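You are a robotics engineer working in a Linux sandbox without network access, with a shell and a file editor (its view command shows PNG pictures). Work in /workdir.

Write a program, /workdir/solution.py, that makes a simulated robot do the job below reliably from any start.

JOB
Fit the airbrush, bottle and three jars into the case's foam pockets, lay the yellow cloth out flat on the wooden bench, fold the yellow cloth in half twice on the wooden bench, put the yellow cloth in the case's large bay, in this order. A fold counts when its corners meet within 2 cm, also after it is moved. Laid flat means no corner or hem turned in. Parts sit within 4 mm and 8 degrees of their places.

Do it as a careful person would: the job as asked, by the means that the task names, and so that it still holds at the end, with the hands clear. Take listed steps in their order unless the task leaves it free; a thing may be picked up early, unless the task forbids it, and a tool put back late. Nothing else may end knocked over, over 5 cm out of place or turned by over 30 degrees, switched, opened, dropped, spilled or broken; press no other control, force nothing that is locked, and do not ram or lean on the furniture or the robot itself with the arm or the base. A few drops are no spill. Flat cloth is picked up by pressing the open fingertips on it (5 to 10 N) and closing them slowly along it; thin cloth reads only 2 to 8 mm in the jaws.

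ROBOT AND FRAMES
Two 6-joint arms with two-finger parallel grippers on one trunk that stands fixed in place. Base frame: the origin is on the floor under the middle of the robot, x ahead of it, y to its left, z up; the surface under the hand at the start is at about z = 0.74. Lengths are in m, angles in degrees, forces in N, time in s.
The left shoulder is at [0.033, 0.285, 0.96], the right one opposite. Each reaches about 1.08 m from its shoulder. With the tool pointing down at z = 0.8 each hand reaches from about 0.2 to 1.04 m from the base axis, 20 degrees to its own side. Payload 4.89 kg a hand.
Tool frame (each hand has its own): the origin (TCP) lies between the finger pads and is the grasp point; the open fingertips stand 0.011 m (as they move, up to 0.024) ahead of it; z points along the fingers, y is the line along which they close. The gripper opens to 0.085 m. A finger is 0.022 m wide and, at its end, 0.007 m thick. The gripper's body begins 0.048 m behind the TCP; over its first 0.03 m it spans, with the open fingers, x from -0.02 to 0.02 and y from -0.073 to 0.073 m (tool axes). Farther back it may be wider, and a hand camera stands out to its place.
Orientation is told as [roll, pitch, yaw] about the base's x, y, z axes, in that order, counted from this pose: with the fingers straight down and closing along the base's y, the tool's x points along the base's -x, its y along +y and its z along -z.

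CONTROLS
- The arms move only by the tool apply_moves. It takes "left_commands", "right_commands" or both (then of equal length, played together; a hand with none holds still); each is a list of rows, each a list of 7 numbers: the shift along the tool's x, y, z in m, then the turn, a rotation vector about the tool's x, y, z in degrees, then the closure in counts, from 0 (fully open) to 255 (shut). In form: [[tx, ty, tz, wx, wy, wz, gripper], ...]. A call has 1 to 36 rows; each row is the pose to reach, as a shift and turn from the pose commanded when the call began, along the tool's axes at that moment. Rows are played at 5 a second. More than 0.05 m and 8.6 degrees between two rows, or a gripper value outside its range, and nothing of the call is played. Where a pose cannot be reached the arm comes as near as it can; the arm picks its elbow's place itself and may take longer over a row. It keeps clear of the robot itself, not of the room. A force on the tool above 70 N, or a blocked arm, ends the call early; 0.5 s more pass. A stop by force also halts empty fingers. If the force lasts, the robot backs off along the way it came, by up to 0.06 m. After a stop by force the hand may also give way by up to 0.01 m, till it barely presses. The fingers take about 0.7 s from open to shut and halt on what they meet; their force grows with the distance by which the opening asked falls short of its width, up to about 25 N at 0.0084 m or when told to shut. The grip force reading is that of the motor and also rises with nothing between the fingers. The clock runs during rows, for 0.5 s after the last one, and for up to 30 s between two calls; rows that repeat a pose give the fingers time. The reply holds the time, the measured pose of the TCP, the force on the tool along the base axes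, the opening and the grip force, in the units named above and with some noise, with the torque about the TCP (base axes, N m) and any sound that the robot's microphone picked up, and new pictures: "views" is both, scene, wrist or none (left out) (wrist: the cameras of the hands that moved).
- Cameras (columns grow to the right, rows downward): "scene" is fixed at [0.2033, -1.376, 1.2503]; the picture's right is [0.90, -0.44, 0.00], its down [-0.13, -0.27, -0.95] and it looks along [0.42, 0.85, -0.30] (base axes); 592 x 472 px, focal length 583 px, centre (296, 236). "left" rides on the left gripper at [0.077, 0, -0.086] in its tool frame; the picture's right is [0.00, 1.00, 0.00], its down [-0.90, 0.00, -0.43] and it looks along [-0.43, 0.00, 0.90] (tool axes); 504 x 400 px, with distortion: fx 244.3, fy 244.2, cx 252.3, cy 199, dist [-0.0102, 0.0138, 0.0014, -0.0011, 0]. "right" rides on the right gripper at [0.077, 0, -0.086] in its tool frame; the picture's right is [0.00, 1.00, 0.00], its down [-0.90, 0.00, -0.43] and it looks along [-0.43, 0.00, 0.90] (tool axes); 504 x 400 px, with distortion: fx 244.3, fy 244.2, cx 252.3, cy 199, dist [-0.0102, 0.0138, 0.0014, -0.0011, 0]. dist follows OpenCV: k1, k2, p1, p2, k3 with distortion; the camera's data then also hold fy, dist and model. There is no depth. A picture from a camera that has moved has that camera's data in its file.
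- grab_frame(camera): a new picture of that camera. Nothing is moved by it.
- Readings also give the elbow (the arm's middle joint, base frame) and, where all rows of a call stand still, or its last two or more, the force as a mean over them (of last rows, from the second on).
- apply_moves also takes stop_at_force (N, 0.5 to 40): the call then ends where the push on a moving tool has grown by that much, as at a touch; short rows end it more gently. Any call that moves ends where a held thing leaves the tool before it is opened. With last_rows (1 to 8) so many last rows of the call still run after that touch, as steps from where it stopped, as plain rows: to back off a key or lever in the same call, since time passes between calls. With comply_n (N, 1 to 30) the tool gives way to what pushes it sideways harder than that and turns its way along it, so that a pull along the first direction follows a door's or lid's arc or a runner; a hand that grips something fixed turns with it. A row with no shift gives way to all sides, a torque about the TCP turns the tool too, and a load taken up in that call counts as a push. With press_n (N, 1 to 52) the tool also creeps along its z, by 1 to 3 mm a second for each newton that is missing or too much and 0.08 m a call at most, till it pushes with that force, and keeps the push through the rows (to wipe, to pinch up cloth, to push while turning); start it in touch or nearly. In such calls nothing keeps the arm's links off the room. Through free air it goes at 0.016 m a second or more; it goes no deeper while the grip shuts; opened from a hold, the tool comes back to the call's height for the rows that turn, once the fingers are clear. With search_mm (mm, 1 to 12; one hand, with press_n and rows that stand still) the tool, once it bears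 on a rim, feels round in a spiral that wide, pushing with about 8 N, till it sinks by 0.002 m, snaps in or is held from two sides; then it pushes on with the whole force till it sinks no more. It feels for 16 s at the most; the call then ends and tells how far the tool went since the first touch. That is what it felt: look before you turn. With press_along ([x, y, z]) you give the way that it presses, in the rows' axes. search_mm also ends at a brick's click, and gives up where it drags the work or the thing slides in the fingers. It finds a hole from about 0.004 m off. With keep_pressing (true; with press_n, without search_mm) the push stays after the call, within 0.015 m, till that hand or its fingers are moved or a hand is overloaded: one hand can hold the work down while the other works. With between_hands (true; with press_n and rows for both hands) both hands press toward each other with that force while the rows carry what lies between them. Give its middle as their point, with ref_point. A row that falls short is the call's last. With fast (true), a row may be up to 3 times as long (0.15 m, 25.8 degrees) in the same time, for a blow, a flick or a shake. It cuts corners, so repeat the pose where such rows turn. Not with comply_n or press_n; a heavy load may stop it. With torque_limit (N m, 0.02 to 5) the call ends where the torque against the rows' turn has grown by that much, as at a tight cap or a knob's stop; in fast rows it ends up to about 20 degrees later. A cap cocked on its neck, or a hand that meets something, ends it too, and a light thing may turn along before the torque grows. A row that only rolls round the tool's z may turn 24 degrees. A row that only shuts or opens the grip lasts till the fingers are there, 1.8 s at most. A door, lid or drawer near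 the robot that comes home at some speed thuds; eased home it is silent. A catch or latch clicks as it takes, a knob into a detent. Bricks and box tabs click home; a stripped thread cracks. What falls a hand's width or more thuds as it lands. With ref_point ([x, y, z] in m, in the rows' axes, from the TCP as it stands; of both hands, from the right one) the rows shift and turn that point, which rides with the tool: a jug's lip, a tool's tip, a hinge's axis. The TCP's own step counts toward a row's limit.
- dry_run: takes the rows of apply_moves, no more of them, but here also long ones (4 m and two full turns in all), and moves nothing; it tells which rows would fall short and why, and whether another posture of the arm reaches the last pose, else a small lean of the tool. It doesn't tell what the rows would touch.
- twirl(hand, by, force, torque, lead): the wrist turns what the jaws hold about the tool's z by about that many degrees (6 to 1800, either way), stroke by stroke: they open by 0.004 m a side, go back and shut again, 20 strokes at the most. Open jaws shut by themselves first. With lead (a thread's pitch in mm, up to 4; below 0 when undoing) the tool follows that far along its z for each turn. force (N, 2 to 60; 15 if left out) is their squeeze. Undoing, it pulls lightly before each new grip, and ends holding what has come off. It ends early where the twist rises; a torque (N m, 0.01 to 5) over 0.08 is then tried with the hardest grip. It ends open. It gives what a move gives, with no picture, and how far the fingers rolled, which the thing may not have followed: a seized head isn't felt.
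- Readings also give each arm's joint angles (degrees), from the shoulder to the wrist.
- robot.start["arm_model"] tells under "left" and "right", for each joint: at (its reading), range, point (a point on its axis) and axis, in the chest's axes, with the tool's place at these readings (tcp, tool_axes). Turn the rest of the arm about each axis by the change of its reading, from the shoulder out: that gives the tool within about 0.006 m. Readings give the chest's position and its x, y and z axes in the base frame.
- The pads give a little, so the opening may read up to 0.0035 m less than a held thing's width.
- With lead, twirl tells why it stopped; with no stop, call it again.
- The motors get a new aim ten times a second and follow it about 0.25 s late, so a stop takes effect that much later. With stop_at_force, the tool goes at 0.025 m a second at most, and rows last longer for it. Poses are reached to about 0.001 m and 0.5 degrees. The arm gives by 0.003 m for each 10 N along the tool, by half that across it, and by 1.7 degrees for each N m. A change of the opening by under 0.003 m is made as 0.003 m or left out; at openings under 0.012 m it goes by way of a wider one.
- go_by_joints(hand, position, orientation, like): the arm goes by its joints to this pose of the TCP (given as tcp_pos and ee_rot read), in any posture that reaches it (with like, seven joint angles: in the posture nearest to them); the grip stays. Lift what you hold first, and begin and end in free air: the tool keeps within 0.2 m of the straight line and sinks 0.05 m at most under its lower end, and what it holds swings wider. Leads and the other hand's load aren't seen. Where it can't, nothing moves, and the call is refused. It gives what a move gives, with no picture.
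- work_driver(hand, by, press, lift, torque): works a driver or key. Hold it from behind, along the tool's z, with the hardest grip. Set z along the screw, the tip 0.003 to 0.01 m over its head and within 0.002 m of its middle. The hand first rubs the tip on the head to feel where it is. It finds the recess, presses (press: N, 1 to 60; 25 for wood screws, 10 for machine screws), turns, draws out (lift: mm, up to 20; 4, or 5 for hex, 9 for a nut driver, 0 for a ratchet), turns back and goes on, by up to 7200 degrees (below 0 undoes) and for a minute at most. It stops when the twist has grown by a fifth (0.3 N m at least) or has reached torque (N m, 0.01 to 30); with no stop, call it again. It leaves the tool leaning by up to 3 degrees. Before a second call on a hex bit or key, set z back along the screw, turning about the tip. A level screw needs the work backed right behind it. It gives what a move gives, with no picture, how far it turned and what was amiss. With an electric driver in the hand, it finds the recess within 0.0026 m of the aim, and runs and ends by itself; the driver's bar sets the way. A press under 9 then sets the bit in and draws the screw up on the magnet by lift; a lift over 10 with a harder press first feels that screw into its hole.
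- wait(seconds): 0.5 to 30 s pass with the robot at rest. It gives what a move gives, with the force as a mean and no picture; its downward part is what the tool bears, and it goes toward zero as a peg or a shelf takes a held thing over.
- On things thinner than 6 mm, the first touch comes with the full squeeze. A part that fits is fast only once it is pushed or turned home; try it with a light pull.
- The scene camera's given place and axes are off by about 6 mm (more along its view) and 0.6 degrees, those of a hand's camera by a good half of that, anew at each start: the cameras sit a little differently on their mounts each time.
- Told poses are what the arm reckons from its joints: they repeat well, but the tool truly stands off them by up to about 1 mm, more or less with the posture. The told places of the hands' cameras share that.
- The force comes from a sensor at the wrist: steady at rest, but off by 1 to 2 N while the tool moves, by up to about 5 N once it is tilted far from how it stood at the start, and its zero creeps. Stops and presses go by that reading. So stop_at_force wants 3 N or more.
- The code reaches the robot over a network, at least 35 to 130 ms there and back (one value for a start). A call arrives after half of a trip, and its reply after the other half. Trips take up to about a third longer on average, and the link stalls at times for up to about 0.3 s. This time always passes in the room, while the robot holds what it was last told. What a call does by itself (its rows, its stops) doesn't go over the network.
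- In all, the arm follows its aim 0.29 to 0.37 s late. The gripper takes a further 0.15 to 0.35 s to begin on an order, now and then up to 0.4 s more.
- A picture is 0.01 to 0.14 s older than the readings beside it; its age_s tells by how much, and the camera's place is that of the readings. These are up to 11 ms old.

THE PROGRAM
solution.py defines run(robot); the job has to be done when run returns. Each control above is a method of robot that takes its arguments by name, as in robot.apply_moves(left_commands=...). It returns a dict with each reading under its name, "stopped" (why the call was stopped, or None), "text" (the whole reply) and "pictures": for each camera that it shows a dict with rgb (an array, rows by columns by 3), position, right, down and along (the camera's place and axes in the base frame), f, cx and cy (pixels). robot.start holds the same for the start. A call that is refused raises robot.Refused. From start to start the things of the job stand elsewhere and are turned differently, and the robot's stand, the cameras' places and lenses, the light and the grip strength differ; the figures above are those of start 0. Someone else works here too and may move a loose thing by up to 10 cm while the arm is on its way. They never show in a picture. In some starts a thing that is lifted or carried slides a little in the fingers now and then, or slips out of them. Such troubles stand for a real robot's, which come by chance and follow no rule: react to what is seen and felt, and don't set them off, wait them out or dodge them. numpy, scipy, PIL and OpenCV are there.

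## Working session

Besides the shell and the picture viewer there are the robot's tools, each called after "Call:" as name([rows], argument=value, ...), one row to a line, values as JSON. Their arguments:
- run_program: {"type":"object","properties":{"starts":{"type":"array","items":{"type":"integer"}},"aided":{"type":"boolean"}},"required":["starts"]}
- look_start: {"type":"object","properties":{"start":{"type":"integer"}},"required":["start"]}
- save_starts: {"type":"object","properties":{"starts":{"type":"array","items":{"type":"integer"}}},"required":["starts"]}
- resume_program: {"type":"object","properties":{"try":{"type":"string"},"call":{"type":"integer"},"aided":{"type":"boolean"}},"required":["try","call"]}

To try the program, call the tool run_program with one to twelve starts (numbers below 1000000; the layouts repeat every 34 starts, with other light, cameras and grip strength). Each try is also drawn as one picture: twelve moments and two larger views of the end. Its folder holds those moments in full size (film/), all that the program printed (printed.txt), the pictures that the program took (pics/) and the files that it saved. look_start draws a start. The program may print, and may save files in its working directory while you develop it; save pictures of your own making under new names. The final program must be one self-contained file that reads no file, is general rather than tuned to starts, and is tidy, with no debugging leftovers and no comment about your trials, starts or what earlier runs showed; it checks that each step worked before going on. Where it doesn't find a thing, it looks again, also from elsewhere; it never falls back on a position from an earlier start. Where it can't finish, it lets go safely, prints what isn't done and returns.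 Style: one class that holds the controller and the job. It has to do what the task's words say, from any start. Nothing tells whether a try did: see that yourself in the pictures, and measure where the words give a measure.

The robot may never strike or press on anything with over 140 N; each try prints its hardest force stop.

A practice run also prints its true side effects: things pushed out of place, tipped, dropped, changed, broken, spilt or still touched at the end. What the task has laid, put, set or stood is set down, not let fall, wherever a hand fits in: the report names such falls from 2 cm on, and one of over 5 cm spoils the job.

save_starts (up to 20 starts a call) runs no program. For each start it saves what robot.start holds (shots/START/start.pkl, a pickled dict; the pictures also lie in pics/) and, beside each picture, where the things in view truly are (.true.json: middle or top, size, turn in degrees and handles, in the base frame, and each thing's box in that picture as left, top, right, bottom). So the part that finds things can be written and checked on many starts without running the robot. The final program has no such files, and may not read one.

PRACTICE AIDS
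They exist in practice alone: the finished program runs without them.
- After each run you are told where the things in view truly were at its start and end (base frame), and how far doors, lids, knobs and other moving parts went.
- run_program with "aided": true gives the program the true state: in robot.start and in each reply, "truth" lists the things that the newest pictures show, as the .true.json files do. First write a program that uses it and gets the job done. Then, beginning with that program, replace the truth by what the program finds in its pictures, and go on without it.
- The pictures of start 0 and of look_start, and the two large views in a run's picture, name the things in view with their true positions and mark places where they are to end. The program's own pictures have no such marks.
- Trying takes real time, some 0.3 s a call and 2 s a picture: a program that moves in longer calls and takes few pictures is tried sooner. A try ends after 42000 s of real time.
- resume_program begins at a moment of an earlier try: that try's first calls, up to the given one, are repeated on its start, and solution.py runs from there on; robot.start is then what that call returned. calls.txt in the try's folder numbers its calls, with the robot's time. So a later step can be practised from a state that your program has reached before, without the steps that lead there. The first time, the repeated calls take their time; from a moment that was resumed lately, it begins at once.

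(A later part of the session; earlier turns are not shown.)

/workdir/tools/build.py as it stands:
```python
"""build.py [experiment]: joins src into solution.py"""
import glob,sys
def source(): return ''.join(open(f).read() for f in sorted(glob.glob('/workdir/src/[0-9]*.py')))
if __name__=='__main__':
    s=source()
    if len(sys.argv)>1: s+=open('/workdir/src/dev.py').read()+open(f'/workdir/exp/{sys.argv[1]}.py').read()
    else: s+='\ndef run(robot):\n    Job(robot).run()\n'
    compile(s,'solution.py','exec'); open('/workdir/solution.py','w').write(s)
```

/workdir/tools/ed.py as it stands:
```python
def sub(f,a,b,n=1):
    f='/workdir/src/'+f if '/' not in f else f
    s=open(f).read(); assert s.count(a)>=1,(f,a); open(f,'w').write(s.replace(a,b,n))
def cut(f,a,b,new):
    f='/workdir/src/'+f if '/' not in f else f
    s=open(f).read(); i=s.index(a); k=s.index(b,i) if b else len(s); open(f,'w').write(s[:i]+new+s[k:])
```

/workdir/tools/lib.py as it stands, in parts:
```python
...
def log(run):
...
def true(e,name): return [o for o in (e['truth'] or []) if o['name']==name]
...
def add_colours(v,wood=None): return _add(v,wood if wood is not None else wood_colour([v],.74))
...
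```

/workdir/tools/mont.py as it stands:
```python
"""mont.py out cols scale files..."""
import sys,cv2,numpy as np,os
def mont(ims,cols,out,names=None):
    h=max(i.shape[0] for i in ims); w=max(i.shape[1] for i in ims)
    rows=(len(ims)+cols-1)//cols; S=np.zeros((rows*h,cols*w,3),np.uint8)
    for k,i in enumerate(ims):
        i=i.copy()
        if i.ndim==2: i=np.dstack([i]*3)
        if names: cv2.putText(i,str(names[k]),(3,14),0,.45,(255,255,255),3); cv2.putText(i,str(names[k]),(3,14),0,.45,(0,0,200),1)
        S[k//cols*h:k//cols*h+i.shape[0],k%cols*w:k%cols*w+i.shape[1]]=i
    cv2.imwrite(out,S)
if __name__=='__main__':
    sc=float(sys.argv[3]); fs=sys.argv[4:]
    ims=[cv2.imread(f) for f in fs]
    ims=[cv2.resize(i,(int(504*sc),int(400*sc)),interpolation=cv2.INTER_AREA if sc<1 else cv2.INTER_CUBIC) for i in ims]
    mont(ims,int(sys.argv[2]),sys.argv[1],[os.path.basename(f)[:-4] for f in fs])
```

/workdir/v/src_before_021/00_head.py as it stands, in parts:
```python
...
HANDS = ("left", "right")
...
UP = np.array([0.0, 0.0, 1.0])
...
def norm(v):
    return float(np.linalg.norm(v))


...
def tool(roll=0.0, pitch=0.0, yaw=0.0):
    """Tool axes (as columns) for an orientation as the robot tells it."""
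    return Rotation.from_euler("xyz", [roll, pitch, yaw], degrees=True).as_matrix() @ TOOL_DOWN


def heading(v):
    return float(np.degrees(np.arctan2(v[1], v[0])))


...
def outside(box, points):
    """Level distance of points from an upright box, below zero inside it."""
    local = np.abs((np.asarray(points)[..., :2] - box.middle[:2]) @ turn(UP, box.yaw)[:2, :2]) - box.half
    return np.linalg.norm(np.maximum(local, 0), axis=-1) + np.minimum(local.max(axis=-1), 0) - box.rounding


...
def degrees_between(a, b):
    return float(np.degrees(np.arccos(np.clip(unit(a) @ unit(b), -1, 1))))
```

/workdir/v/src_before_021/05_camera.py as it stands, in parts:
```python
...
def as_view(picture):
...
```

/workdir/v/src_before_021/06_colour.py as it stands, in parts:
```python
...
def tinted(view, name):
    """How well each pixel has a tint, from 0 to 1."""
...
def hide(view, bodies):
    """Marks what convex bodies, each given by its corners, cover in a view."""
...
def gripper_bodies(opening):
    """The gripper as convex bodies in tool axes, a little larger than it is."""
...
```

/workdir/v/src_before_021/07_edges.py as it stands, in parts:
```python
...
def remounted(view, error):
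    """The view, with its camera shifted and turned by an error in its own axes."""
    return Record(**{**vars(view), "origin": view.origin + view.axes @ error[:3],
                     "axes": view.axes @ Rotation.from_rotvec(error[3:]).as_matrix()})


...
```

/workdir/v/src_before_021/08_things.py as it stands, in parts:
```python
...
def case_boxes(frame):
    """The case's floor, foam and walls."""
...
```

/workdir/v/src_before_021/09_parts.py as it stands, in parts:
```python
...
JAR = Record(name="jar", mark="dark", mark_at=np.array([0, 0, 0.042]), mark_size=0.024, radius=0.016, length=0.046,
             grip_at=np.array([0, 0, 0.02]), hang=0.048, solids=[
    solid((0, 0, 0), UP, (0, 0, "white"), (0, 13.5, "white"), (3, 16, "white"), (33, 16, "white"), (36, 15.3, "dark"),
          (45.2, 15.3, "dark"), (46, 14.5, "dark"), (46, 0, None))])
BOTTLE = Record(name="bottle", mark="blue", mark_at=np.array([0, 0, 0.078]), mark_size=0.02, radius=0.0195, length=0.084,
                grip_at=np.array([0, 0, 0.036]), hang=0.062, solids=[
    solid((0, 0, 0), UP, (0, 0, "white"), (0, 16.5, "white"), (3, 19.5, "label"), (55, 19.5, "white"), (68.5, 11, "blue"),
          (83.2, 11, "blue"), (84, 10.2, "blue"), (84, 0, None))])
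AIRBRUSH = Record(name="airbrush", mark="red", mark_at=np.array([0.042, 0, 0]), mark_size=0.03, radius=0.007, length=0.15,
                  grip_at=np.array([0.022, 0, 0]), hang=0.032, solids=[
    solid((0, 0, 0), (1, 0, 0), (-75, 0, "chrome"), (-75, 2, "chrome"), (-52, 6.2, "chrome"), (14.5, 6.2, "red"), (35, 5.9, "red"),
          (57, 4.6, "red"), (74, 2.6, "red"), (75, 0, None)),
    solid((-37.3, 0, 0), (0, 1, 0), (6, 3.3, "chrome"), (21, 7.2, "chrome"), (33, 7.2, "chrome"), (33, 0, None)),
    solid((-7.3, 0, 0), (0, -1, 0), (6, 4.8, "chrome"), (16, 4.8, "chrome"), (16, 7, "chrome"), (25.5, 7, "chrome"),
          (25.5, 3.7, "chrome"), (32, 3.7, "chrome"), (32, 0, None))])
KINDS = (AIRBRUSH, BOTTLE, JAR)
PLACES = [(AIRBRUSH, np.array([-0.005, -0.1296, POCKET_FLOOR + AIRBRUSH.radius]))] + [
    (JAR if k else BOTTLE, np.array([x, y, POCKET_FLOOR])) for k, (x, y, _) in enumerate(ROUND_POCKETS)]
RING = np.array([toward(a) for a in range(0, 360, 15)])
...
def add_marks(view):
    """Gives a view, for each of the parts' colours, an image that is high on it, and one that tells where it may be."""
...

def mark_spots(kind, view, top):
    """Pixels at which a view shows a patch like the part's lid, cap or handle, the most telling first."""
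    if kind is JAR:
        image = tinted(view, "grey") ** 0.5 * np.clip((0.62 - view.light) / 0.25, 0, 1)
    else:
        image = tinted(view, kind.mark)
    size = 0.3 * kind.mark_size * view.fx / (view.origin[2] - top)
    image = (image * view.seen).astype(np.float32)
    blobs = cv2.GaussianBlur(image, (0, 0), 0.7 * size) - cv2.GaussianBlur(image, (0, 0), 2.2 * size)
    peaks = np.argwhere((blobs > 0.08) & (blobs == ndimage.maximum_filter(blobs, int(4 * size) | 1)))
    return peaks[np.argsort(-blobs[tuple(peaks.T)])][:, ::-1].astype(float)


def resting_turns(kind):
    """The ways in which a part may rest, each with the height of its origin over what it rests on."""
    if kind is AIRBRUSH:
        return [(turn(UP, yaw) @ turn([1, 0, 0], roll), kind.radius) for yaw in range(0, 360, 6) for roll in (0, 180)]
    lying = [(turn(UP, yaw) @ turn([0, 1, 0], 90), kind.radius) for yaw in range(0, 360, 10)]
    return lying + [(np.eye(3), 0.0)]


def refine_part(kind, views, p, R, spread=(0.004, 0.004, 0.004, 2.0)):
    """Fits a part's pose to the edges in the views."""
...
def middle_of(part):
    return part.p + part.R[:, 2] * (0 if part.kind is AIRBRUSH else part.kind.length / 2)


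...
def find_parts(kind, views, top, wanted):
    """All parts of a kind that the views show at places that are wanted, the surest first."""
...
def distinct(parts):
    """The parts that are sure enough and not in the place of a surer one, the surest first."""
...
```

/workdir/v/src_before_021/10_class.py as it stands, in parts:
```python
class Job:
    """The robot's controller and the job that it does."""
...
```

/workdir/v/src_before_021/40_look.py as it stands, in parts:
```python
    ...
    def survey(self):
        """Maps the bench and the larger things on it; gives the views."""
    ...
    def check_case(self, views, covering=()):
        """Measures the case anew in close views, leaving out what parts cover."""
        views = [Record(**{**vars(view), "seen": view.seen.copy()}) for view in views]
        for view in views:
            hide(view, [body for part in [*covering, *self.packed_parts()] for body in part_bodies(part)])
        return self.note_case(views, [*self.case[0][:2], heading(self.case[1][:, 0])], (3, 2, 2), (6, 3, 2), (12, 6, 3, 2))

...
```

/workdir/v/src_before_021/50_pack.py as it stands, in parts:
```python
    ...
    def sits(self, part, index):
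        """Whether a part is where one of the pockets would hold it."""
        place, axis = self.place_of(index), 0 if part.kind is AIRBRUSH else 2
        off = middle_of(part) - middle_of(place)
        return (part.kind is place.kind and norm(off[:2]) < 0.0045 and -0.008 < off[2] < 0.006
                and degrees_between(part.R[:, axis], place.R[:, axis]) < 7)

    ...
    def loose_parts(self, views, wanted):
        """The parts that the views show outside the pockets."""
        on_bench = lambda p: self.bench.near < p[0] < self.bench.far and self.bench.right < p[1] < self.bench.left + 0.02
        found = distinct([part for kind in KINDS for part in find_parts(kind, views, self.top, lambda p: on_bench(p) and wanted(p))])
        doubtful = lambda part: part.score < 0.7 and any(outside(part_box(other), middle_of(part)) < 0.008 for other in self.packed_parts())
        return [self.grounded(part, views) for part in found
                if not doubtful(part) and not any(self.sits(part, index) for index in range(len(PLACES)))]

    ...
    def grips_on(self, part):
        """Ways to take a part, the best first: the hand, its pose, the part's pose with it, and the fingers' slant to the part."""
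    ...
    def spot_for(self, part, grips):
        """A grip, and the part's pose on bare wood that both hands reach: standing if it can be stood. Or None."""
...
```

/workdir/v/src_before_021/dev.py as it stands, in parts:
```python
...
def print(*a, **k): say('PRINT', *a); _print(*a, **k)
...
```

```bash
cd /workdir; cat tools/lib.py | head -40; python3 - <<'EOF'
exec(open('/workdir/tools/ed.py').read())
cut('09_parts.py','def mark_spots(kind, view, top):','def resting_turns','''def mark_spots(kind, view, top):
    """Pixels at which a view shows a patch like the part's lid, cap or handle, the most telling first."""
    if kind.mark in ("dark", "white"):
        image = tinted(view, "grey") ** 0.5 * np.clip((0.62 - view.light if kind.mark == "dark" else view.light - 0.7) / 0.25, 0, 1)
    else:
        image = tinted(view, kind.mark)
    size = 0.3 * kind.mark_size * view.fx / (view.origin[2] - top)
    image = (image * view.seen).astype(np.float32)
    blobs = cv2.GaussianBlur(image, (0, 0), 0.7 * size) - cv2.GaussianBlur(image, (0, 0), 2.2 * size)
    peaks = np.argwhere((blobs > 0.08) & (blobs == ndimage.maximum_filter(blobs, int(4 * size) | 1)))
    return peaks[np.argsort(-blobs[tuple(peaks.T)])][:, ::-1].astype(float)


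''')
EOF
python3 tools/build.py; cat > /tmp/q.py <<'EOF'
exec(open('/workdir/tools/lib.py').read())
import time
L=log('014_start18')
print([(i,e['tag'][:9]) for i,e in enumerate(L) if 66<i<110 and ('close' in e['tag'])])
BARE=Record(**{**vars(JAR),'mark':'white','mark_at':np.array([0,0,.017]),'mark_size':.03})
def V(i):
    e=L[i]; v=remounted(as_view(e['pic']),e['mount']); r=e['reading']
    for h in HANDS:
        p,R=np.array(r[h+'_tcp_pos']),tool(*r[h+'_ee_rot']); hide(v,[p+b@R.T for b in gripper_bodies(r[h+'_gripper_width'])])
    return add_marks(add_colours(v,e['wood']))
for idx in (range(32,38),range(47,63),(66,67),(67,68)):
    views=[V(i) for i in idx]; o=min(true(L[idx[-1]],'mixing jar') or true(L[56],'mixing jar'),key=lambda o:-o['tilt']); print(list(idx)[:2],o['centre'],o['yaw'],o['tilt'])
    for K in (JAR,BARE):
        t=time.time(); f=find_parts(K,views,.74,lambda p:norm(p[:2]-[.6,-.12])<.15)
        print('  ',K.mark,round(time.time()-t,1),[(round(p.score,2),middle_of(p).round(3).tolist(),round(heading(p.R[:,2])),round(degrees_between(p.R[:,2],UP)), round(refine_part(JAR,views,p.p,p.R).score,2)) for p in f])
EOF
python3 /tmp/q.py
```

```text
import pickle,json,sys,glob,os
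sys.path.insert(0,'/workdir/tools')
from mont import mont
import build
exec(build.source())
class Pic(dict):
    def __missing__(s,k):
        if k!='rgb': raise KeyError(k)
        return np.ascontiguousarray(cv2.imread(s['file'])[...,::-1])
def log(run):
    d=f'/workdir/runs/{run}'
    if os.path.exists(d+'/log.pkl'): return woods(pickle.load(open(d+'/log.pkl','rb')))
    f=open(d+'/log2.pkl','rb'); L=[]
    try:
        while 1: L.append(pickle.load(f))
    except EOFError: pass
    files=sorted((x for x in glob.glob(d+'/pics/*.png') if not os.path.basename(x).startswith('000_')),key=lambda x:int(os.path.basename(x).split('_')[0]))
    if not glob.glob(d+'/pics/000_*'): files=files[len(files)-len(L):]
    for e,x in zip(L,files): e['pic']=Pic(e['pic'],file=x); assert e['cam'] in os.path.basename(x)
    L=L[:len(files)]
    W={e['cam']:e['wood'] for e in L if e['wood'] is not None}
    for e in L:
        if e['wood'] is None: e['wood']=W.get(e['cam'])
    return L
def bgr(v,sc=1):
    im=np.ascontiguousarray(v.rgb[...,::-1]); return im if sc==1 else cv2.resize(im,None,fx=sc,fy=sc,interpolation=cv2.INTER_AREA if sc<1 else cv2.INTER_CUBIC)
def true(e,name): return [o for o in (e['truth'] or []) if o['name']==name]
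def corners_on(e,sc=1):
    v=as_view(e['pic']); im=bgr(v,sc); c=true(e,'yellow cloth')
    if c:
        for k,p in enumerate(project(v,c[0]['own_corners'])*sc):
            cv2.circle(im,tuple(map(int,p)),4,(0,0,255),1); cv2.putText(im,str(k),(int(p[0])+5,int(p[1])),0,.4,(255,0,0),1)
    return im
def topview(e,mid,half=.22,res=.001,z=.742,mark=True):
    v=as_view(e['pic']); n=int(2*half/res); u=(np.arange(n)-n/2)*res
    P=np.stack(np.broadcast_arrays(mid[0]-u[:,None],mid[1]-u[None,:],z),-1); px=project(v,P).astype(np.float32)
    im=cv2.remap(bgr(v),px[...,0],px[...,1],cv2.INTER_CUBIC); c=true(e,'yellow cloth')
    if c and mark:
        for k,p in enumerate(c[0]['own_corners']):
            q=(int(n/2-(p[1]-mid[1])/res),int(n/2-(p[0]-mid[0])/res)); cv2.circle(im,q,3,(0,0,255),1); cv2.putText(im,f'{k}:{round((p[2]-.74)*1000)}',(q[0]+4,q[1]-3),0,.35,(255,0,0),1)
[(67, 'close_up '), (68, 'close_up ')]
[32, 33] [0.61, -0.076, 0.78] 127.0 90
   dark 7.1 [(0.57, [0.517, -0.124, 0.772], -136, 90, 0.51)]
   white 2.2 [(0.84, [0.611, -0.077, 0.781], -143, 90, 0.58), (0.55, [0.532, -0.122, 0.768], -24, 90, 0.37)]
[47, 48] [0.61, -0.076, 0.78] 127.0 90
   dark 34.0 [(0.56, [0.611, -0.076, 0.781], -142, 90, 0.55)]
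   white 14.8 [(0.83, [0.611, -0.076, 0.781], -142, 90, 0.55)]
[66, 67] [0.602, -0.065, 0.78] 129.0 90
   dark 2.4 []
   white 1.7 []
[67, 68] [0.602, -0.065, 0.78] 129.0 90
   dark 2.6 []
   white 0.7 [(0.79, [0.602, -0.064, 0.78], -141, 89, 0.48)]
```

```bash
cd /workdir; python3 - <<'EOF'
exec(open('/workdir/tools/ed.py').read())
sub('09_parts.py','KINDS = (AIRBRUSH, BOTTLE, JAR)','''KINDS = (AIRBRUSH, BOTTLE, JAR)
# On the dark foam a jar is known by its white body.
JAR_ON_FOAM = Record(**{**vars(JAR), "mark": "white", "mark_at": np.array([0, 0, 0.017]), "mark_size": 0.03})''')
sub('50_pack.py','''        found = distinct([part for kind in KINDS for part in find_parts(kind, views, self.top, lambda p: on_bench(p) and wanted(p))])
''','''        on_foam = lambda p: outside(case_boxes(self.case)[1], p) < 0.02 and wanted(p)
        found = [Record(**{**vars(part), "kind": JAR}) for part in find_parts(JAR_ON_FOAM, views, self.top, on_foam) if part.score > 0.7]
        found = distinct(found + [part for kind in KINDS for part in find_parts(kind, views, self.top, lambda p: on_bench(p) and wanted(p))])
''')
EOF
cat >> tools/lib.py <<'EOF'
def full_view(e):
    v=remounted(as_view(e['pic']),e['mount']); r=e['reading']
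    for h in HANDS:
        p,R=np.array(r[h+'_tcp_pos']),tool(*r[h+'_ee_rot']); hide(v,[p+b@R.T for b in gripper_bodies(r[h+'_gripper_width'])])
    return add_colours(v,e['wood'])
def job(s=0):
    return Job(Record(start=pickle.load(open(f'/workdir/shots/{s}/start.pkl','rb'))))
EOF
cat > /tmp/q.py <<'EOF'
exec(open('/workdir/tools/lib.py').read())
import time
L=log('014_start18'); j=job(18); views=[full_view(L[i]) for i in range(32,38)]
j.sweep=lambda *a:views; j.survey(); j.packed={0,1,2,3}
j.parts=j.loose_parts([full_view(L[i]) for i in (67,68)],lambda p:True); print([(p.kind.name,round(p.score,2),p.steady,middle_of(p)) for p in j.parts])
g=j.grips_on(j.parts[0]); print([(x.hand,x.slant,round(x.gap,4),x.width) for x in g][:12]); pl=j.spot_for(j.parts[0],g); print(pl and (pl[0].slant,pl[0].gap,pl[1][0]))
# false alarms on well packed cases
for s in (15,16,19,20,21,22,23,46,40,47,42):
    L=log(f'014_start{s}'); j=job(s%34); idx=[i for i,e in enumerate(L) if 'check_pockets' in e['tag']]
    j.sweep=lambda *a:[full_view(L[i]) for i in [i for i,e in enumerate(L) if e['tag'].startswith('sweep survey')][:6]]; j.survey()
    out=[]
    for a,b in zip(idx[::2],idx[1::2]):
        vs=[add_marks(full_view(L[a])),add_marks(full_view(L[b]))]; j.check_case(vs)
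        f=find_parts(JAR_ON_FOAM,vs,.74,lambda p:outside(case_boxes(j.case)[1],p)<.02)
        out+=[(a,round(p.score,2),round(degrees_between(p.R[:,2],UP)),round(1000*min(norm(middle_of(p)-o['centre']) for o in true(L[b],'mixing jar') or [{'centre':0}]))) for p in f if not any(j.sits(Record(**{**vars(p),'kind':JAR}),k) for k in range(5)) and p.score>.6]
    print(s,out)
EOF
python3 tools/build.py; time python3 /tmp/q.py
```

```text
[('jar', 0.79, np.True_, array([ 0.6022478 , -0.06351472,  0.7805    ]))]
[('right', 65, np.float64(0.006), 0.032), ('right', 55, np.float64(0.0074), 0.032), ('left', 65, np.float64(0.006), 0.032), ('right', 65, np.float64(0.0081), 0.032), ('left', 65, np.float64(0.006), 0.032), ('left', 55, np.float64(0.0074), 0.032), ('right', 55, np.float64(0.0039), 0.032), ('left', 55, np.float64(0.0074), 0.032), ('left', 65, np.float64(0.0081), 0.032), ('right', 65, np.float64(0.006), 0.032), ('right', 110, np.float64(0.0078), 0.032), ('right', 90, np.float64(0.0078), 0.032)]
(65, np.float64(0.005998579015523475), array([0.497, 0.07 , 0.74 ]))
15 []
16 []
19 [(67, 0.64, 90, 75)]
20 []
21 []
22 []
23 []
46 []
40 []
47 []
42 []
real	2m23.611s
user	2m22.805s
sys	0m0.547s
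```

```bash
cd /workdir && ls src exp tools && wc -l src/* && cat exp/r2.py
```

```text
exp:
c1.py
c2.py
c3.py
c4.py
c5.py
c6.py
c7.py
common.py
d1.py
p1.py
queue.txt
r0.py
r1.py
r2.py

src:
00_head.py
05_camera.py
06_colour.py
07_edges.py
08_things.py
09_parts.py
09_shape.py
10_class.py
20_arm.py
30_motion.py
40_look.py
50_pack.py
60_space.py
70_air.py
75_lay.py
80_cloth.py
dev.py

tools:
build.py
dry.py
dry2.py
ed.py
fake.py
lib.py
mont.py
shapes.py
sheet.py
show.sh
story.sh
t_cal.py
t_case.py
t_close.py
t_fing.py
t_ik.py
t_insp.py
t_pinch.py
t_plan.py
t_raw.py
t_seq.py
t_shape.py
t_space.py
t_survey.py
t_tags.py
t_wall.py
   140 src/00_head.py
    41 src/05_camera.py
   105 src/06_colour.py
    81 src/07_edges.py
   109 src/08_things.py
   224 src/09_parts.py
   152 src/09_shape.py
    28 src/10_class.py
    98 src/20_arm.py
   157 src/30_motion.py
   109 src/40_look.py
   323 src/50_pack.py
    61 src/60_space.py
   120 src/70_air.py
   152 src/75_lay.py
   238 src/80_cloth.py
   140 src/dev.py
  2278 total
exec(open('/workdir/exp/r0.py').read())
def scoop(j, stands, out, opening, thick, force=8, most=20, rows=10):
    widths = np.interp(np.arange(rows + 2), [0, rows], [opening, 0])
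    ways = {h: [on_edge(at_height(p, j.ground(p) + thick), R, out, min(np.degrees(np.arcsin(thick / (w + .007))), most), w) for w in widths] for h, (p, R) in stands.items()}
    j.touch_down({h: w[0] for h, w in ways.items()}, opening, force)
    j.play({h: [(p + j.pose(h)[0] - way[0][0], R) for p, R in way[:1] + way[:-1]] for h, way in ways.items()}, {h: [j.counts(w) for w in widths] for h in ways}, press_n=force)
    j.shift(list(ways), .02 * UP, speed=.06); j.look(list(ways)[-1], 'scooped'); print('w', mm([j.opening(h) for h in ways])); rel(j, 'scooped', list(ways)[-1])
def stands(j, places, out, opening):
    return [{h: (places[h], R) for h, (p, R) in g.items()} for g in j.grip_choices({h: (p + opening / 2 * out, out) for h, p in places.items()}, opening)]
def iron(j, st, out, layers, wide=.062, force=6):
    j.touch_down({h: on_edge(at_height(p, j.ground(p) + .001 * layers), R, out, 0) for h, (p, R) in st.items()}, 0, force)
    j.rub(list(st), (0, wide), wide / 2 * out, force, 8); j.rise(list(st))
def classic(j, d=.036, gap=.008, end=-1, ins=(.010, .127), lean=25, thick=.0024, short=.003, ironed=True, then=None, most=20, force=8):
    S, a, b = strip(j); a = a * np.sign(a[0]) * -end; opening = d + gap
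    E = S - (.167 - d) * a
    st = stands(j, {'left': E - ins[0] * b, 'right': E - ins[1] * b}, -a, opening)[0]
    scoop(j, st, -a, opening, thick, force, most=most)
    C = j.corners(); near = C[np.argsort(C @ a)[:2]]
    if near[:, 2].min() < .747: print('missed', mm(near[:, 2] - .74)); return
    r = .167 - d - short / 2
    way = lambda h, t: on_edge(at_height(st[h][0] + (r - r * np.cos(t)) * a, .74 + .011 + .6 * r * np.sin(t)), st[h][1], a, np.interp(t, [0, np.pi], [-most, lean]))
    j.move({h: [way(h, t) for t in np.radians([30, 60, 90, 120, 150, 180])] for h in HANDS}, speed=.13)
    j.release(HANDS, a, .05); j.cloth_at = S + .08 * (a - b)
    if ironed:
        j.look('right', 'released'); C = j.corners(); print('released', mm(C - [*C.mean(0)[:2], .74]).round().astype(int).tolist())
        iron(j, {h: (S + (.167 - .052) * a - i * b, st[h][1]) for h, i in zip(HANDS, (.02, .148))}, a, 4)
    sh = result(j, 'fold2')
    if then: stow(j, sh, a, b, **then)
def stow(j, sh, a, b, side='hem', d=.042, gap=.01, inset=.055, thick=.004, lean=20, wide=.044, ironed=True, most=20, force=8):
    box = bounds(sh); snap = lambda v: box.axes[:, np.argmax(np.abs(v @ box.axes))] * np.sign(v @ box.axes[:, np.argmax(np.abs(v @ box.axes))])
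    way, other = map(snap, {'hem': (a, -b), 'open': (-b, a), 'apex': (-a, b), 'spine': (-a, -b)}[side]); size = lambda v: box.size @ np.abs(v @ box.axes)[:2]
    opening, depth, hand = d + gap, size(way) - d, 'right'
    offset = (size(way) / 2 - d) * way + (size(other) / 2 - inset) * other
    outs = [0, 180]
    if side == 'apex':
        corner = size(way) / 2 * way + size(other) / 2 * other; way = unit(way + other); offset = corner - d * way; depth = 2 * norm(corner) - d; outs = [45, 135, 225, 315]
    bay = j.case[0] + j.case[1] @ BAY_MIDDLE; facing = heading(way)
    lays = [Record(st=st, grips={hand: on_edge(at_height(st[hand][0], .75), st[hand][1], way, 0)}, hold=j.in_frame(st, facing), out=out, swing=wrap(out - facing), depth=depth, slide=.035,
                   end=bay + turn(UP, out - facing) @ offset, height=.04, lean=0) for st in stands(j, {hand: box.middle + offset}, way, opening) for out in heading(j.case[1][:, 0]) + np.array(outs)]
    lay = next(filter(j.can_lay, sorted(lays, key=lambda lay: abs(lay.swing)))); out = toward(lay.out); print('swing', round(lay.swing))
    p, R = lay.st[hand]; scoop(j, lay.st, way, opening, thick, force, most=most)
    points = j.drag_way(lay)[hand]; height = .84 + depth + FINGER_REACH + .04
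    j.move({hand: [(at_height(p - .3 * depth * way, .74 + .7 * depth + FINGER_REACH), R), (at_height(p - .7 * depth * way, .74 + depth + FINGER_REACH), R), (at_height(p - .7 * depth * way, height), R)]}, speed=.12); j.look('scene', 'lifted'); rel(j, 'lifted', hand)
    j.carry_to({hand: (at_height(points[0][0], height), points[0][1])}); R = points[-1][1]
    j.move({hand: points[:1]}, speed=.12); j.look('scene', 'hanging')
    j.move({hand: points[1:3] + [on_edge(at_height(lay.end - .02 * out, .744 + .024), R, out, lean), on_edge(at_height(lay.end, .744 + .014), R, out, lean)]}, speed=.11); j.look(hand, 'dragged')
    j.release([hand], out, wide); j.cloth_at = at_height(bay, .74); sh = result(j, 'stowed'); print('in bay', j.in_bay(sh))
    if ironed:
        iron(j, {hand: (bay + turn(UP, lay.swing) @ ((size(way) / 2 - .056) * way + (size(other) / 2 - .02) * other), R)}, out, 4); result(j, 'ironed')
```

```bash
cd /workdir && cat src/80_cloth.py
```

```text
    # ------------------------------------------------------------------ laying the cloth out flat

    def bite(self, shape):
        """Takes the cloth by a lobe of it and lifts it; gives the hand."""
        inner = shape.inner[::37]
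        depth = np.linalg.norm(inner[:, None] - shape.rim[::5], axis=2).min(axis=1)
        merit = np.linalg.norm(inner - shape.middle, axis=1) - 3 * np.maximum(0.028 - depth, 0) + np.minimum(self.free(inner, 0.02), 0.06)
        for point in self.bitten[-3:] + [tip.p for tip in tips(shape) if roughness(tip) < 0.012]:
            merit -= 0.08 * (np.linalg.norm(inner - point, axis=1) < 0.05)
        for level, p in itertools.product((True, False), inner[np.argsort(-merit)[:40:2]]):
            for hand in sorted(HANDS, key=lambda hand: abs(norm(p - self.arms[hand].base) - 0.6)):
                for grips in self.grip_choices({hand: (p, np.cross(UP, unit(p - shape.middle)))}, 0.06, level):
                    self.bitten.append(p)
                    if not self.pinch(grips, 0.06, 7):
                        raise Trouble("the jaws missed the cloth")
                    self.move({hand: [self.within_arms({hand: lifted(grips[hand], 0.26)})[hand]]})
                    return hand
        raise Trouble("the cloth is out of reach")

    def open_out(self, shape):
        """Lays the crumpled cloth down as a triangle, keeps one end in hand, and spreads it by that end and a free corner."""
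        self.find_diagonal(self.bite(shape))
        grips = {hand: self.pose(hand) for hand in HANDS}
        outline = rim_of([(0.02, 0.235), (0.02, -0.235), (-0.25, -0.05), (-0.25, 0.05)])
        lay = self.plan_lay([(grips, 0), (grips, 180)], outline, 0.22, final=False)
        if lay is None:
            raise Trouble("there is no room to lay the cloth down")
        self.drag(lay)
        apex = lay.end - 0.22 * toward(lay.out)
        hand = min(HANDS, key=lambda hand: abs(norm((apex - self.arms[hand].base)[:2]) - 0.6))
        self.holding = OTHER[hand]
        self.release([hand], toward(lay.out))
        held = Record(p=at_height(self.pose(self.holding)[0], 0))
        for _ in range(3):
            self.cloth_at = (2 * apex + self.pose(hand)[0]) / 3
            shape = self.see_cloth(0.33, looks=1)
            corners = [tip for tip in tips(shape) if 0.21 < norm(tip.p - held.p) < 0.355 and tip.angle > 55]
            if not any(self.spread({hand: tip, self.holding: held}, shape, 0.29) for tip in sorted(corners, key=roughness)):
                break
            if not self.holding:
                return
        raise Trouble("no free corner of the cloth was to be had")

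    def best_sides(self, shape, crosswise=False):
        """The sides by which to take the nearly open cloth, the best first: whole hems across from what is amiss."""
        found = sides(shape)
        amiss = lambda side: min([0.06] + [other.fault for other in found if other.inward @ side.inward < -0.7])
        rank = lambda side: side.fault - 0.15 * amiss(side) - 0.002 * side.inward @ self.led + 0.02 * crosswise * abs(side.inward @ self.led)
        return sorted((side for side in found if side.fault < 0.1), key=rank)

    @staticmethod
    def by_hands(ends):
        """The ways to share two places out between the hands."""
        return [dict(zip(HANDS, pair)) for pair in sorted((ends, ends[::-1]), key=lambda pair: pair[1].p[1] - pair[0].p[1])
                if unit(pair[0].p - pair[1].p)[1] > -0.3]

    def lay_again(self, shape, crosswise=False):
        """Spreads the nearly open cloth anew; False where no two corners are fit for that."""
        return any(self.spread(corners, shape, 0.27) for side in self.best_sides(shape, crosswise) for corners in self.by_hands(side.ends))

    def tug(self, shape, side):
        """Slides the cloth along by one hem, so that what is tucked under at its other end rolls out; False where there is no room."""
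        line = np.cross(UP, side.inward)
        on_hem = lambda tip: tip.p + 0.007 * side.inward + 0.036 * line * np.sign(line @ (side.middle - tip.p))
        clear = min(self.free(shape.rim).min(), 0) - 0.003
        for pull, corners in itertools.product((0.1, 0.08, 0.06), self.by_hands(side.ends)):
            shift = -pull * side.inward
            if self.free(shape.rim + shift).min() > clear:
                for grips in self.grip_choices({hand: (on_hem(tip), line) for hand, tip in corners.items()}, 0.04):
                    if self.leeway({hand: [(p + t * shift + z * UP, R) for t, z in ((0.5, 0), (1, 0), (1, 0.13))] for hand, (p, R) in grips.items()}) > 0.004:
                        self.touch_down(grips, 0.04, 5)
                        self.rub(HANDS, (0.04, 0.04), shift, 5, 8)
                        self.cloth_at = self.cloth_at + shift
                        return True
        return False

    def spread(self, corners, shape, depth):
        """Lifts the cloth by two neighbouring corners and lays it out trailing; False where the hands have no room for that."""
        line = unit(corners["left"].p - corners["right"].p)
        inward = np.cross(UP, line) * np.sign(np.cross(UP, line) @ (shape.middle - corners["left"].p))
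        places = {}
        for hand in self.idle():
            along, across = sorted((turn(UP, way) @ -corners[hand].out for way in (45, -45)), key=lambda side: side @ inward)
            places[hand] = corners[hand].p + SIDE_IN * along + (HEM_IN + PINCH / 2) * across, across
        choices = [{**{hand: self.pose(hand) for hand in HANDS}, **grips} for grips in self.grip_choices(places, PINCH)[:2]]
        holds = [({hand: squared(pose, line) for hand, pose in grips.items()}, heading(-inward)) for grips in choices]
        lay = self.plan_lay(holds, oblong(depth - 0.03, CLOTH_SIDE, CLOTH_SIDE), depth, slide=0.05, height=0.07)
        if lay is None or lay.gap < -0.025:
            return False
        grips = choices[[hold is lay.grips for hold, _ in holds].index(True)]
        if not self.pinch({hand: grips[hand] for hand in places}, PINCH):
            self.unpinch(list(places))
            return True
        self.holding = None
        start = {hand: way[0] for hand, way in self.drag_way(lay).items()}
        onward = ((start["left"][0] + start["right"][0] - grips["left"][0] - grips["right"][0]) / 2 + 0.14 * inward) / 2
        steps = [self.within_arms({hand: (at_height(p + shift, self.top + z), R) for hand, (p, R) in lay.grips.items()})
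                 for shift, z in ((0.08 * inward, 0.17), (onward, depth + 0.03))]
        self.move({hand: [step[hand] for step in steps] for hand in HANDS}, speed=0.17)
        self.carry_to(start)
        if len(places) == 1 or norm(corners["left"].p - corners["right"].p) < CLOTH_SIDE - 0.005:
            self.stretch()
        lay.hold = {hand: (unit(p) * (self.span() - 0.0005) / 2, R) for hand, (p, R) in lay.hold.items()}
        self.drag(lay)
        self.led = toward(lay.out)
        self.smooth_out(self.led)
        self.cloth_at = lay.end - 0.075 * self.led
        return True

    # ------------------------------------------------------------------ folding and stowing

    def fold_holds(self, shape, spines):
        """Ways to pinch the cloth at both ends of the line of its next fold, each with the heading in which to lay it then.

        The half that comes to lie on top creeps forward in laying, so the line is set back by a little."""
        box, holds = bounds(shape), []
        for k, way in itertools.product([int(box.size.argmax())] if spines else (0, 1), (1, -1)):
            across, line = way * box.axes[:, k], box.axes[:, 1 - k]
            ends = [Record(out=out, hem=bool(spines) and out @ spines[0] < 0) for out in (line, -line)]
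            for end in ends:
                inset = self.hem_in if end.hem else 0.01 if spines else FOLD_IN
                end.p = (halfway(shape, box.middle + (box.size[1 - k] / 2 - FOLD_IN) * end.out, across) + (FOLD_IN - inset) * end.out
                         - self.set_back[len(spines)] * across)
            for pair in self.by_hands(ends):
                for grips in self.grip_choices({hand: (end.p, across) for hand, end in pair.items()}, PINCH)[:1]:
                    holds.append(({hand: leaned(grips[hand], PINCH, end.out, self.hem_lean * end.hem) for hand, end in pair.items()}, heading(across)))
        return holds

    hem_in, hem_lean, set_back, fold_force = FOLD_IN, 0, (0.002, 0.004), 10

    def fold(self, shape, spines):
        """Lifts the cloth by its middle line and lays it down doubled; gives the sides on which its folds then lie."""
        depth = (CLOTH_SIDE - PINCH) / 2
        lay = self.plan_lay(self.fold_holds(shape, spines), oblong(depth, CLOTH_SIDE / 2, CLOTH_SIDE / (1 + len(spines))), depth,
                            slide=0.06, height=0.031 + 0.003 * len(spines), course=0 if spines else 90)
        if lay is None:
            raise Trouble("the hands have no room to fold the cloth")
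        if not self.pinch(lay.grips, PINCH, self.fold_force if spines else 8) or not self.has_layers(spines):
            self.unpinch(HANDS)
            return spines
        self.move({hand: [(at_height(p, self.top + depth + FINGER_REACH + 0.03), R)] for hand, (p, R) in lay.grips.items()}, speed=0.12)
        self.drag(lay)
        self.release(HANDS, toward(lay.out))
        return [turn(UP, lay.swing) @ spine for spine in spines] + [toward(lay.out)]

    def has_layers(self, spines):
        if not spines:
            self.pleat = min(map(self.opening, HANDS))
        return not spines or min(map(self.opening, HANDS)) > self.pleat + 0.0007

    scoop_in, scoop_lean = 0.03, 5

    def stow(self, shape, spines):
        """Scoops the folded cloth up by its last fold and lays it into the bay; gives the sides on which its folds then lie."""
        box = bounds(shape)
        k = int(np.argmax(np.abs(spines[-1] @ box.axes)))
        way = box.axes[:, k] * np.sign(spines[-1] @ box.axes[:, k])
        opening, depth = self.scoop_in + 0.012, box.size[k] - self.scoop_in
        place = box.middle + (box.size[k] / 2 - self.scoop_in + opening / 2) * way
        self.check_case(self.close_up(self.case[0], self.top + 0.2))
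        bay = self.case[0] + self.case[1] @ BAY_MIDDLE
        holds = [{hand: leaned(grips[hand], opening, way, self.scoop_lean)} for hand in HANDS[::-1] for grips in self.grip_choices({hand: (place, way)}, opening)]
        lays = [Record(grips=grips, hold=self.in_frame(grips, heading(way)), out=out, swing=wrap(out - heading(way)), depth=depth, slide=0.035,
                       end=bay + (depth - CLOTH_SIDE / 4 + 0.004) * toward(out), height=0.037, lean=0)
                for grips in holds for out in heading(self.case[1][:, 0]) + np.array([0, 180, 90, 270])]
        crosswise = lambda lay: abs(toward(lay.out) @ self.case[1][:, 1]) > 0.5
        lay = next(filter(self.can_lay, sorted(lays, key=lambda lay: abs(lay.swing) + 200 * crosswise(lay))), None)
        if lay is None:
            raise Trouble("the hands have no room to carry the cloth to the bay")
        (hand, (p, R)), = lay.grips.items()
        if not self.pinch(lay.grips, opening, 10, -opening / 2 * R[:, 1] * np.sign(R[:, 1] @ way)):
            self.release([hand], way)
            return spines
        start = self.drag_way(lay)[hand][0]
        line = np.linspace(p, start[0], 20)
        height = max(box.top for box in self.boxes.values() if outside(box, line).min() < 0.11) + depth + FINGER_REACH + 0.02
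        self.move({hand: [(at_height(p - 0.5 * depth * way, height), R)]}, speed=0.1)
        self.carry_to({hand: (at_height(start[0], height), start[1])})
        self.drag(lay)
        self.release([hand], toward(lay.out), 0.036)
        return [turn(UP, lay.swing) @ spine for spine in spines]

    def in_bay(self, shape):
        return bool(np.all(np.abs(((shape.rim - self.case[0]) @ self.case[1] - BAY_MIDDLE)[:, :2]) < np.array(BAY_SIZE) / 2 + 0.008))

    def flatten(self, shape, lays):
        """One step toward the cloth lying flat: a tug after each lay that left it nearly so, else another lay."""
        share, best = shape.area / CLOTH_SIDE ** 2, self.best_sides(shape)[:1]
        tug, self.tugged = not self.tugged and share > 0.82 and best and best[0].fault < 0.02, False
        if tug and self.tug(shape, best[0]):
            self.tugged = True
        elif share < 0.66 or not self.lay_again(shape, crosswise=lays > 6):
            self.open_out(shape)

    def put_cloth_away(self):
        """Takes the cloth on, step by step, from whatever state it is seen in."""
        spines, lays = [], 0
        for _ in range(CLOTH_STEPS):
            try:
                if self.cloth_at is None:
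                    self.survey()
                    if self.cloth_at is None:
                        break
                shape = self.see_cloth()
                if not neat(shape, len(spines), lays):
                    spines = []
                    lays += 1
                    self.flatten(shape, lays)
                elif len(spines) == 2:
                    if self.in_bay(shape):
                        return
                    spines = self.stow(shape, spines)
                elif self.free(shape.rim).min() > -0.008 or spines or not self.lay_again(shape):
                    spines = self.fold(shape, spines)
            except Trouble as trouble:
                print("trying again:", trouble)
                self.put_down()
        raise Trouble("the cloth isn't folded in the bay")

    def check_all(self):
        """Looks whether the parts are still in their pockets, and fits in again what isn't."""
        self.boxes = {name: box for name, box in self.boxes.items() if name not in self.packed}
        if not self.check_pockets(range(len(PLACES))):
            self.pack()

    def run(self):
        steps = [("finding the way round", self.calibrate), ("fitting the parts into their pockets", self.pack),
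                 ("making room on the bench", self.make_room), ("laying out, folding and stowing the cloth", self.put_cloth_away),
                 ("the last check of the pockets", self.check_all)]
        try:
            while steps:
                steps[0][1]()
                steps.pop(0)
        except (Trouble, self.robot.Refused) as trouble:
            print(f"stopped, since {trouble}; not done:", ", ".join(name for name, _ in steps))
        self.put_down()
        self.travel(self.others_parked({}), brisk=True)
```

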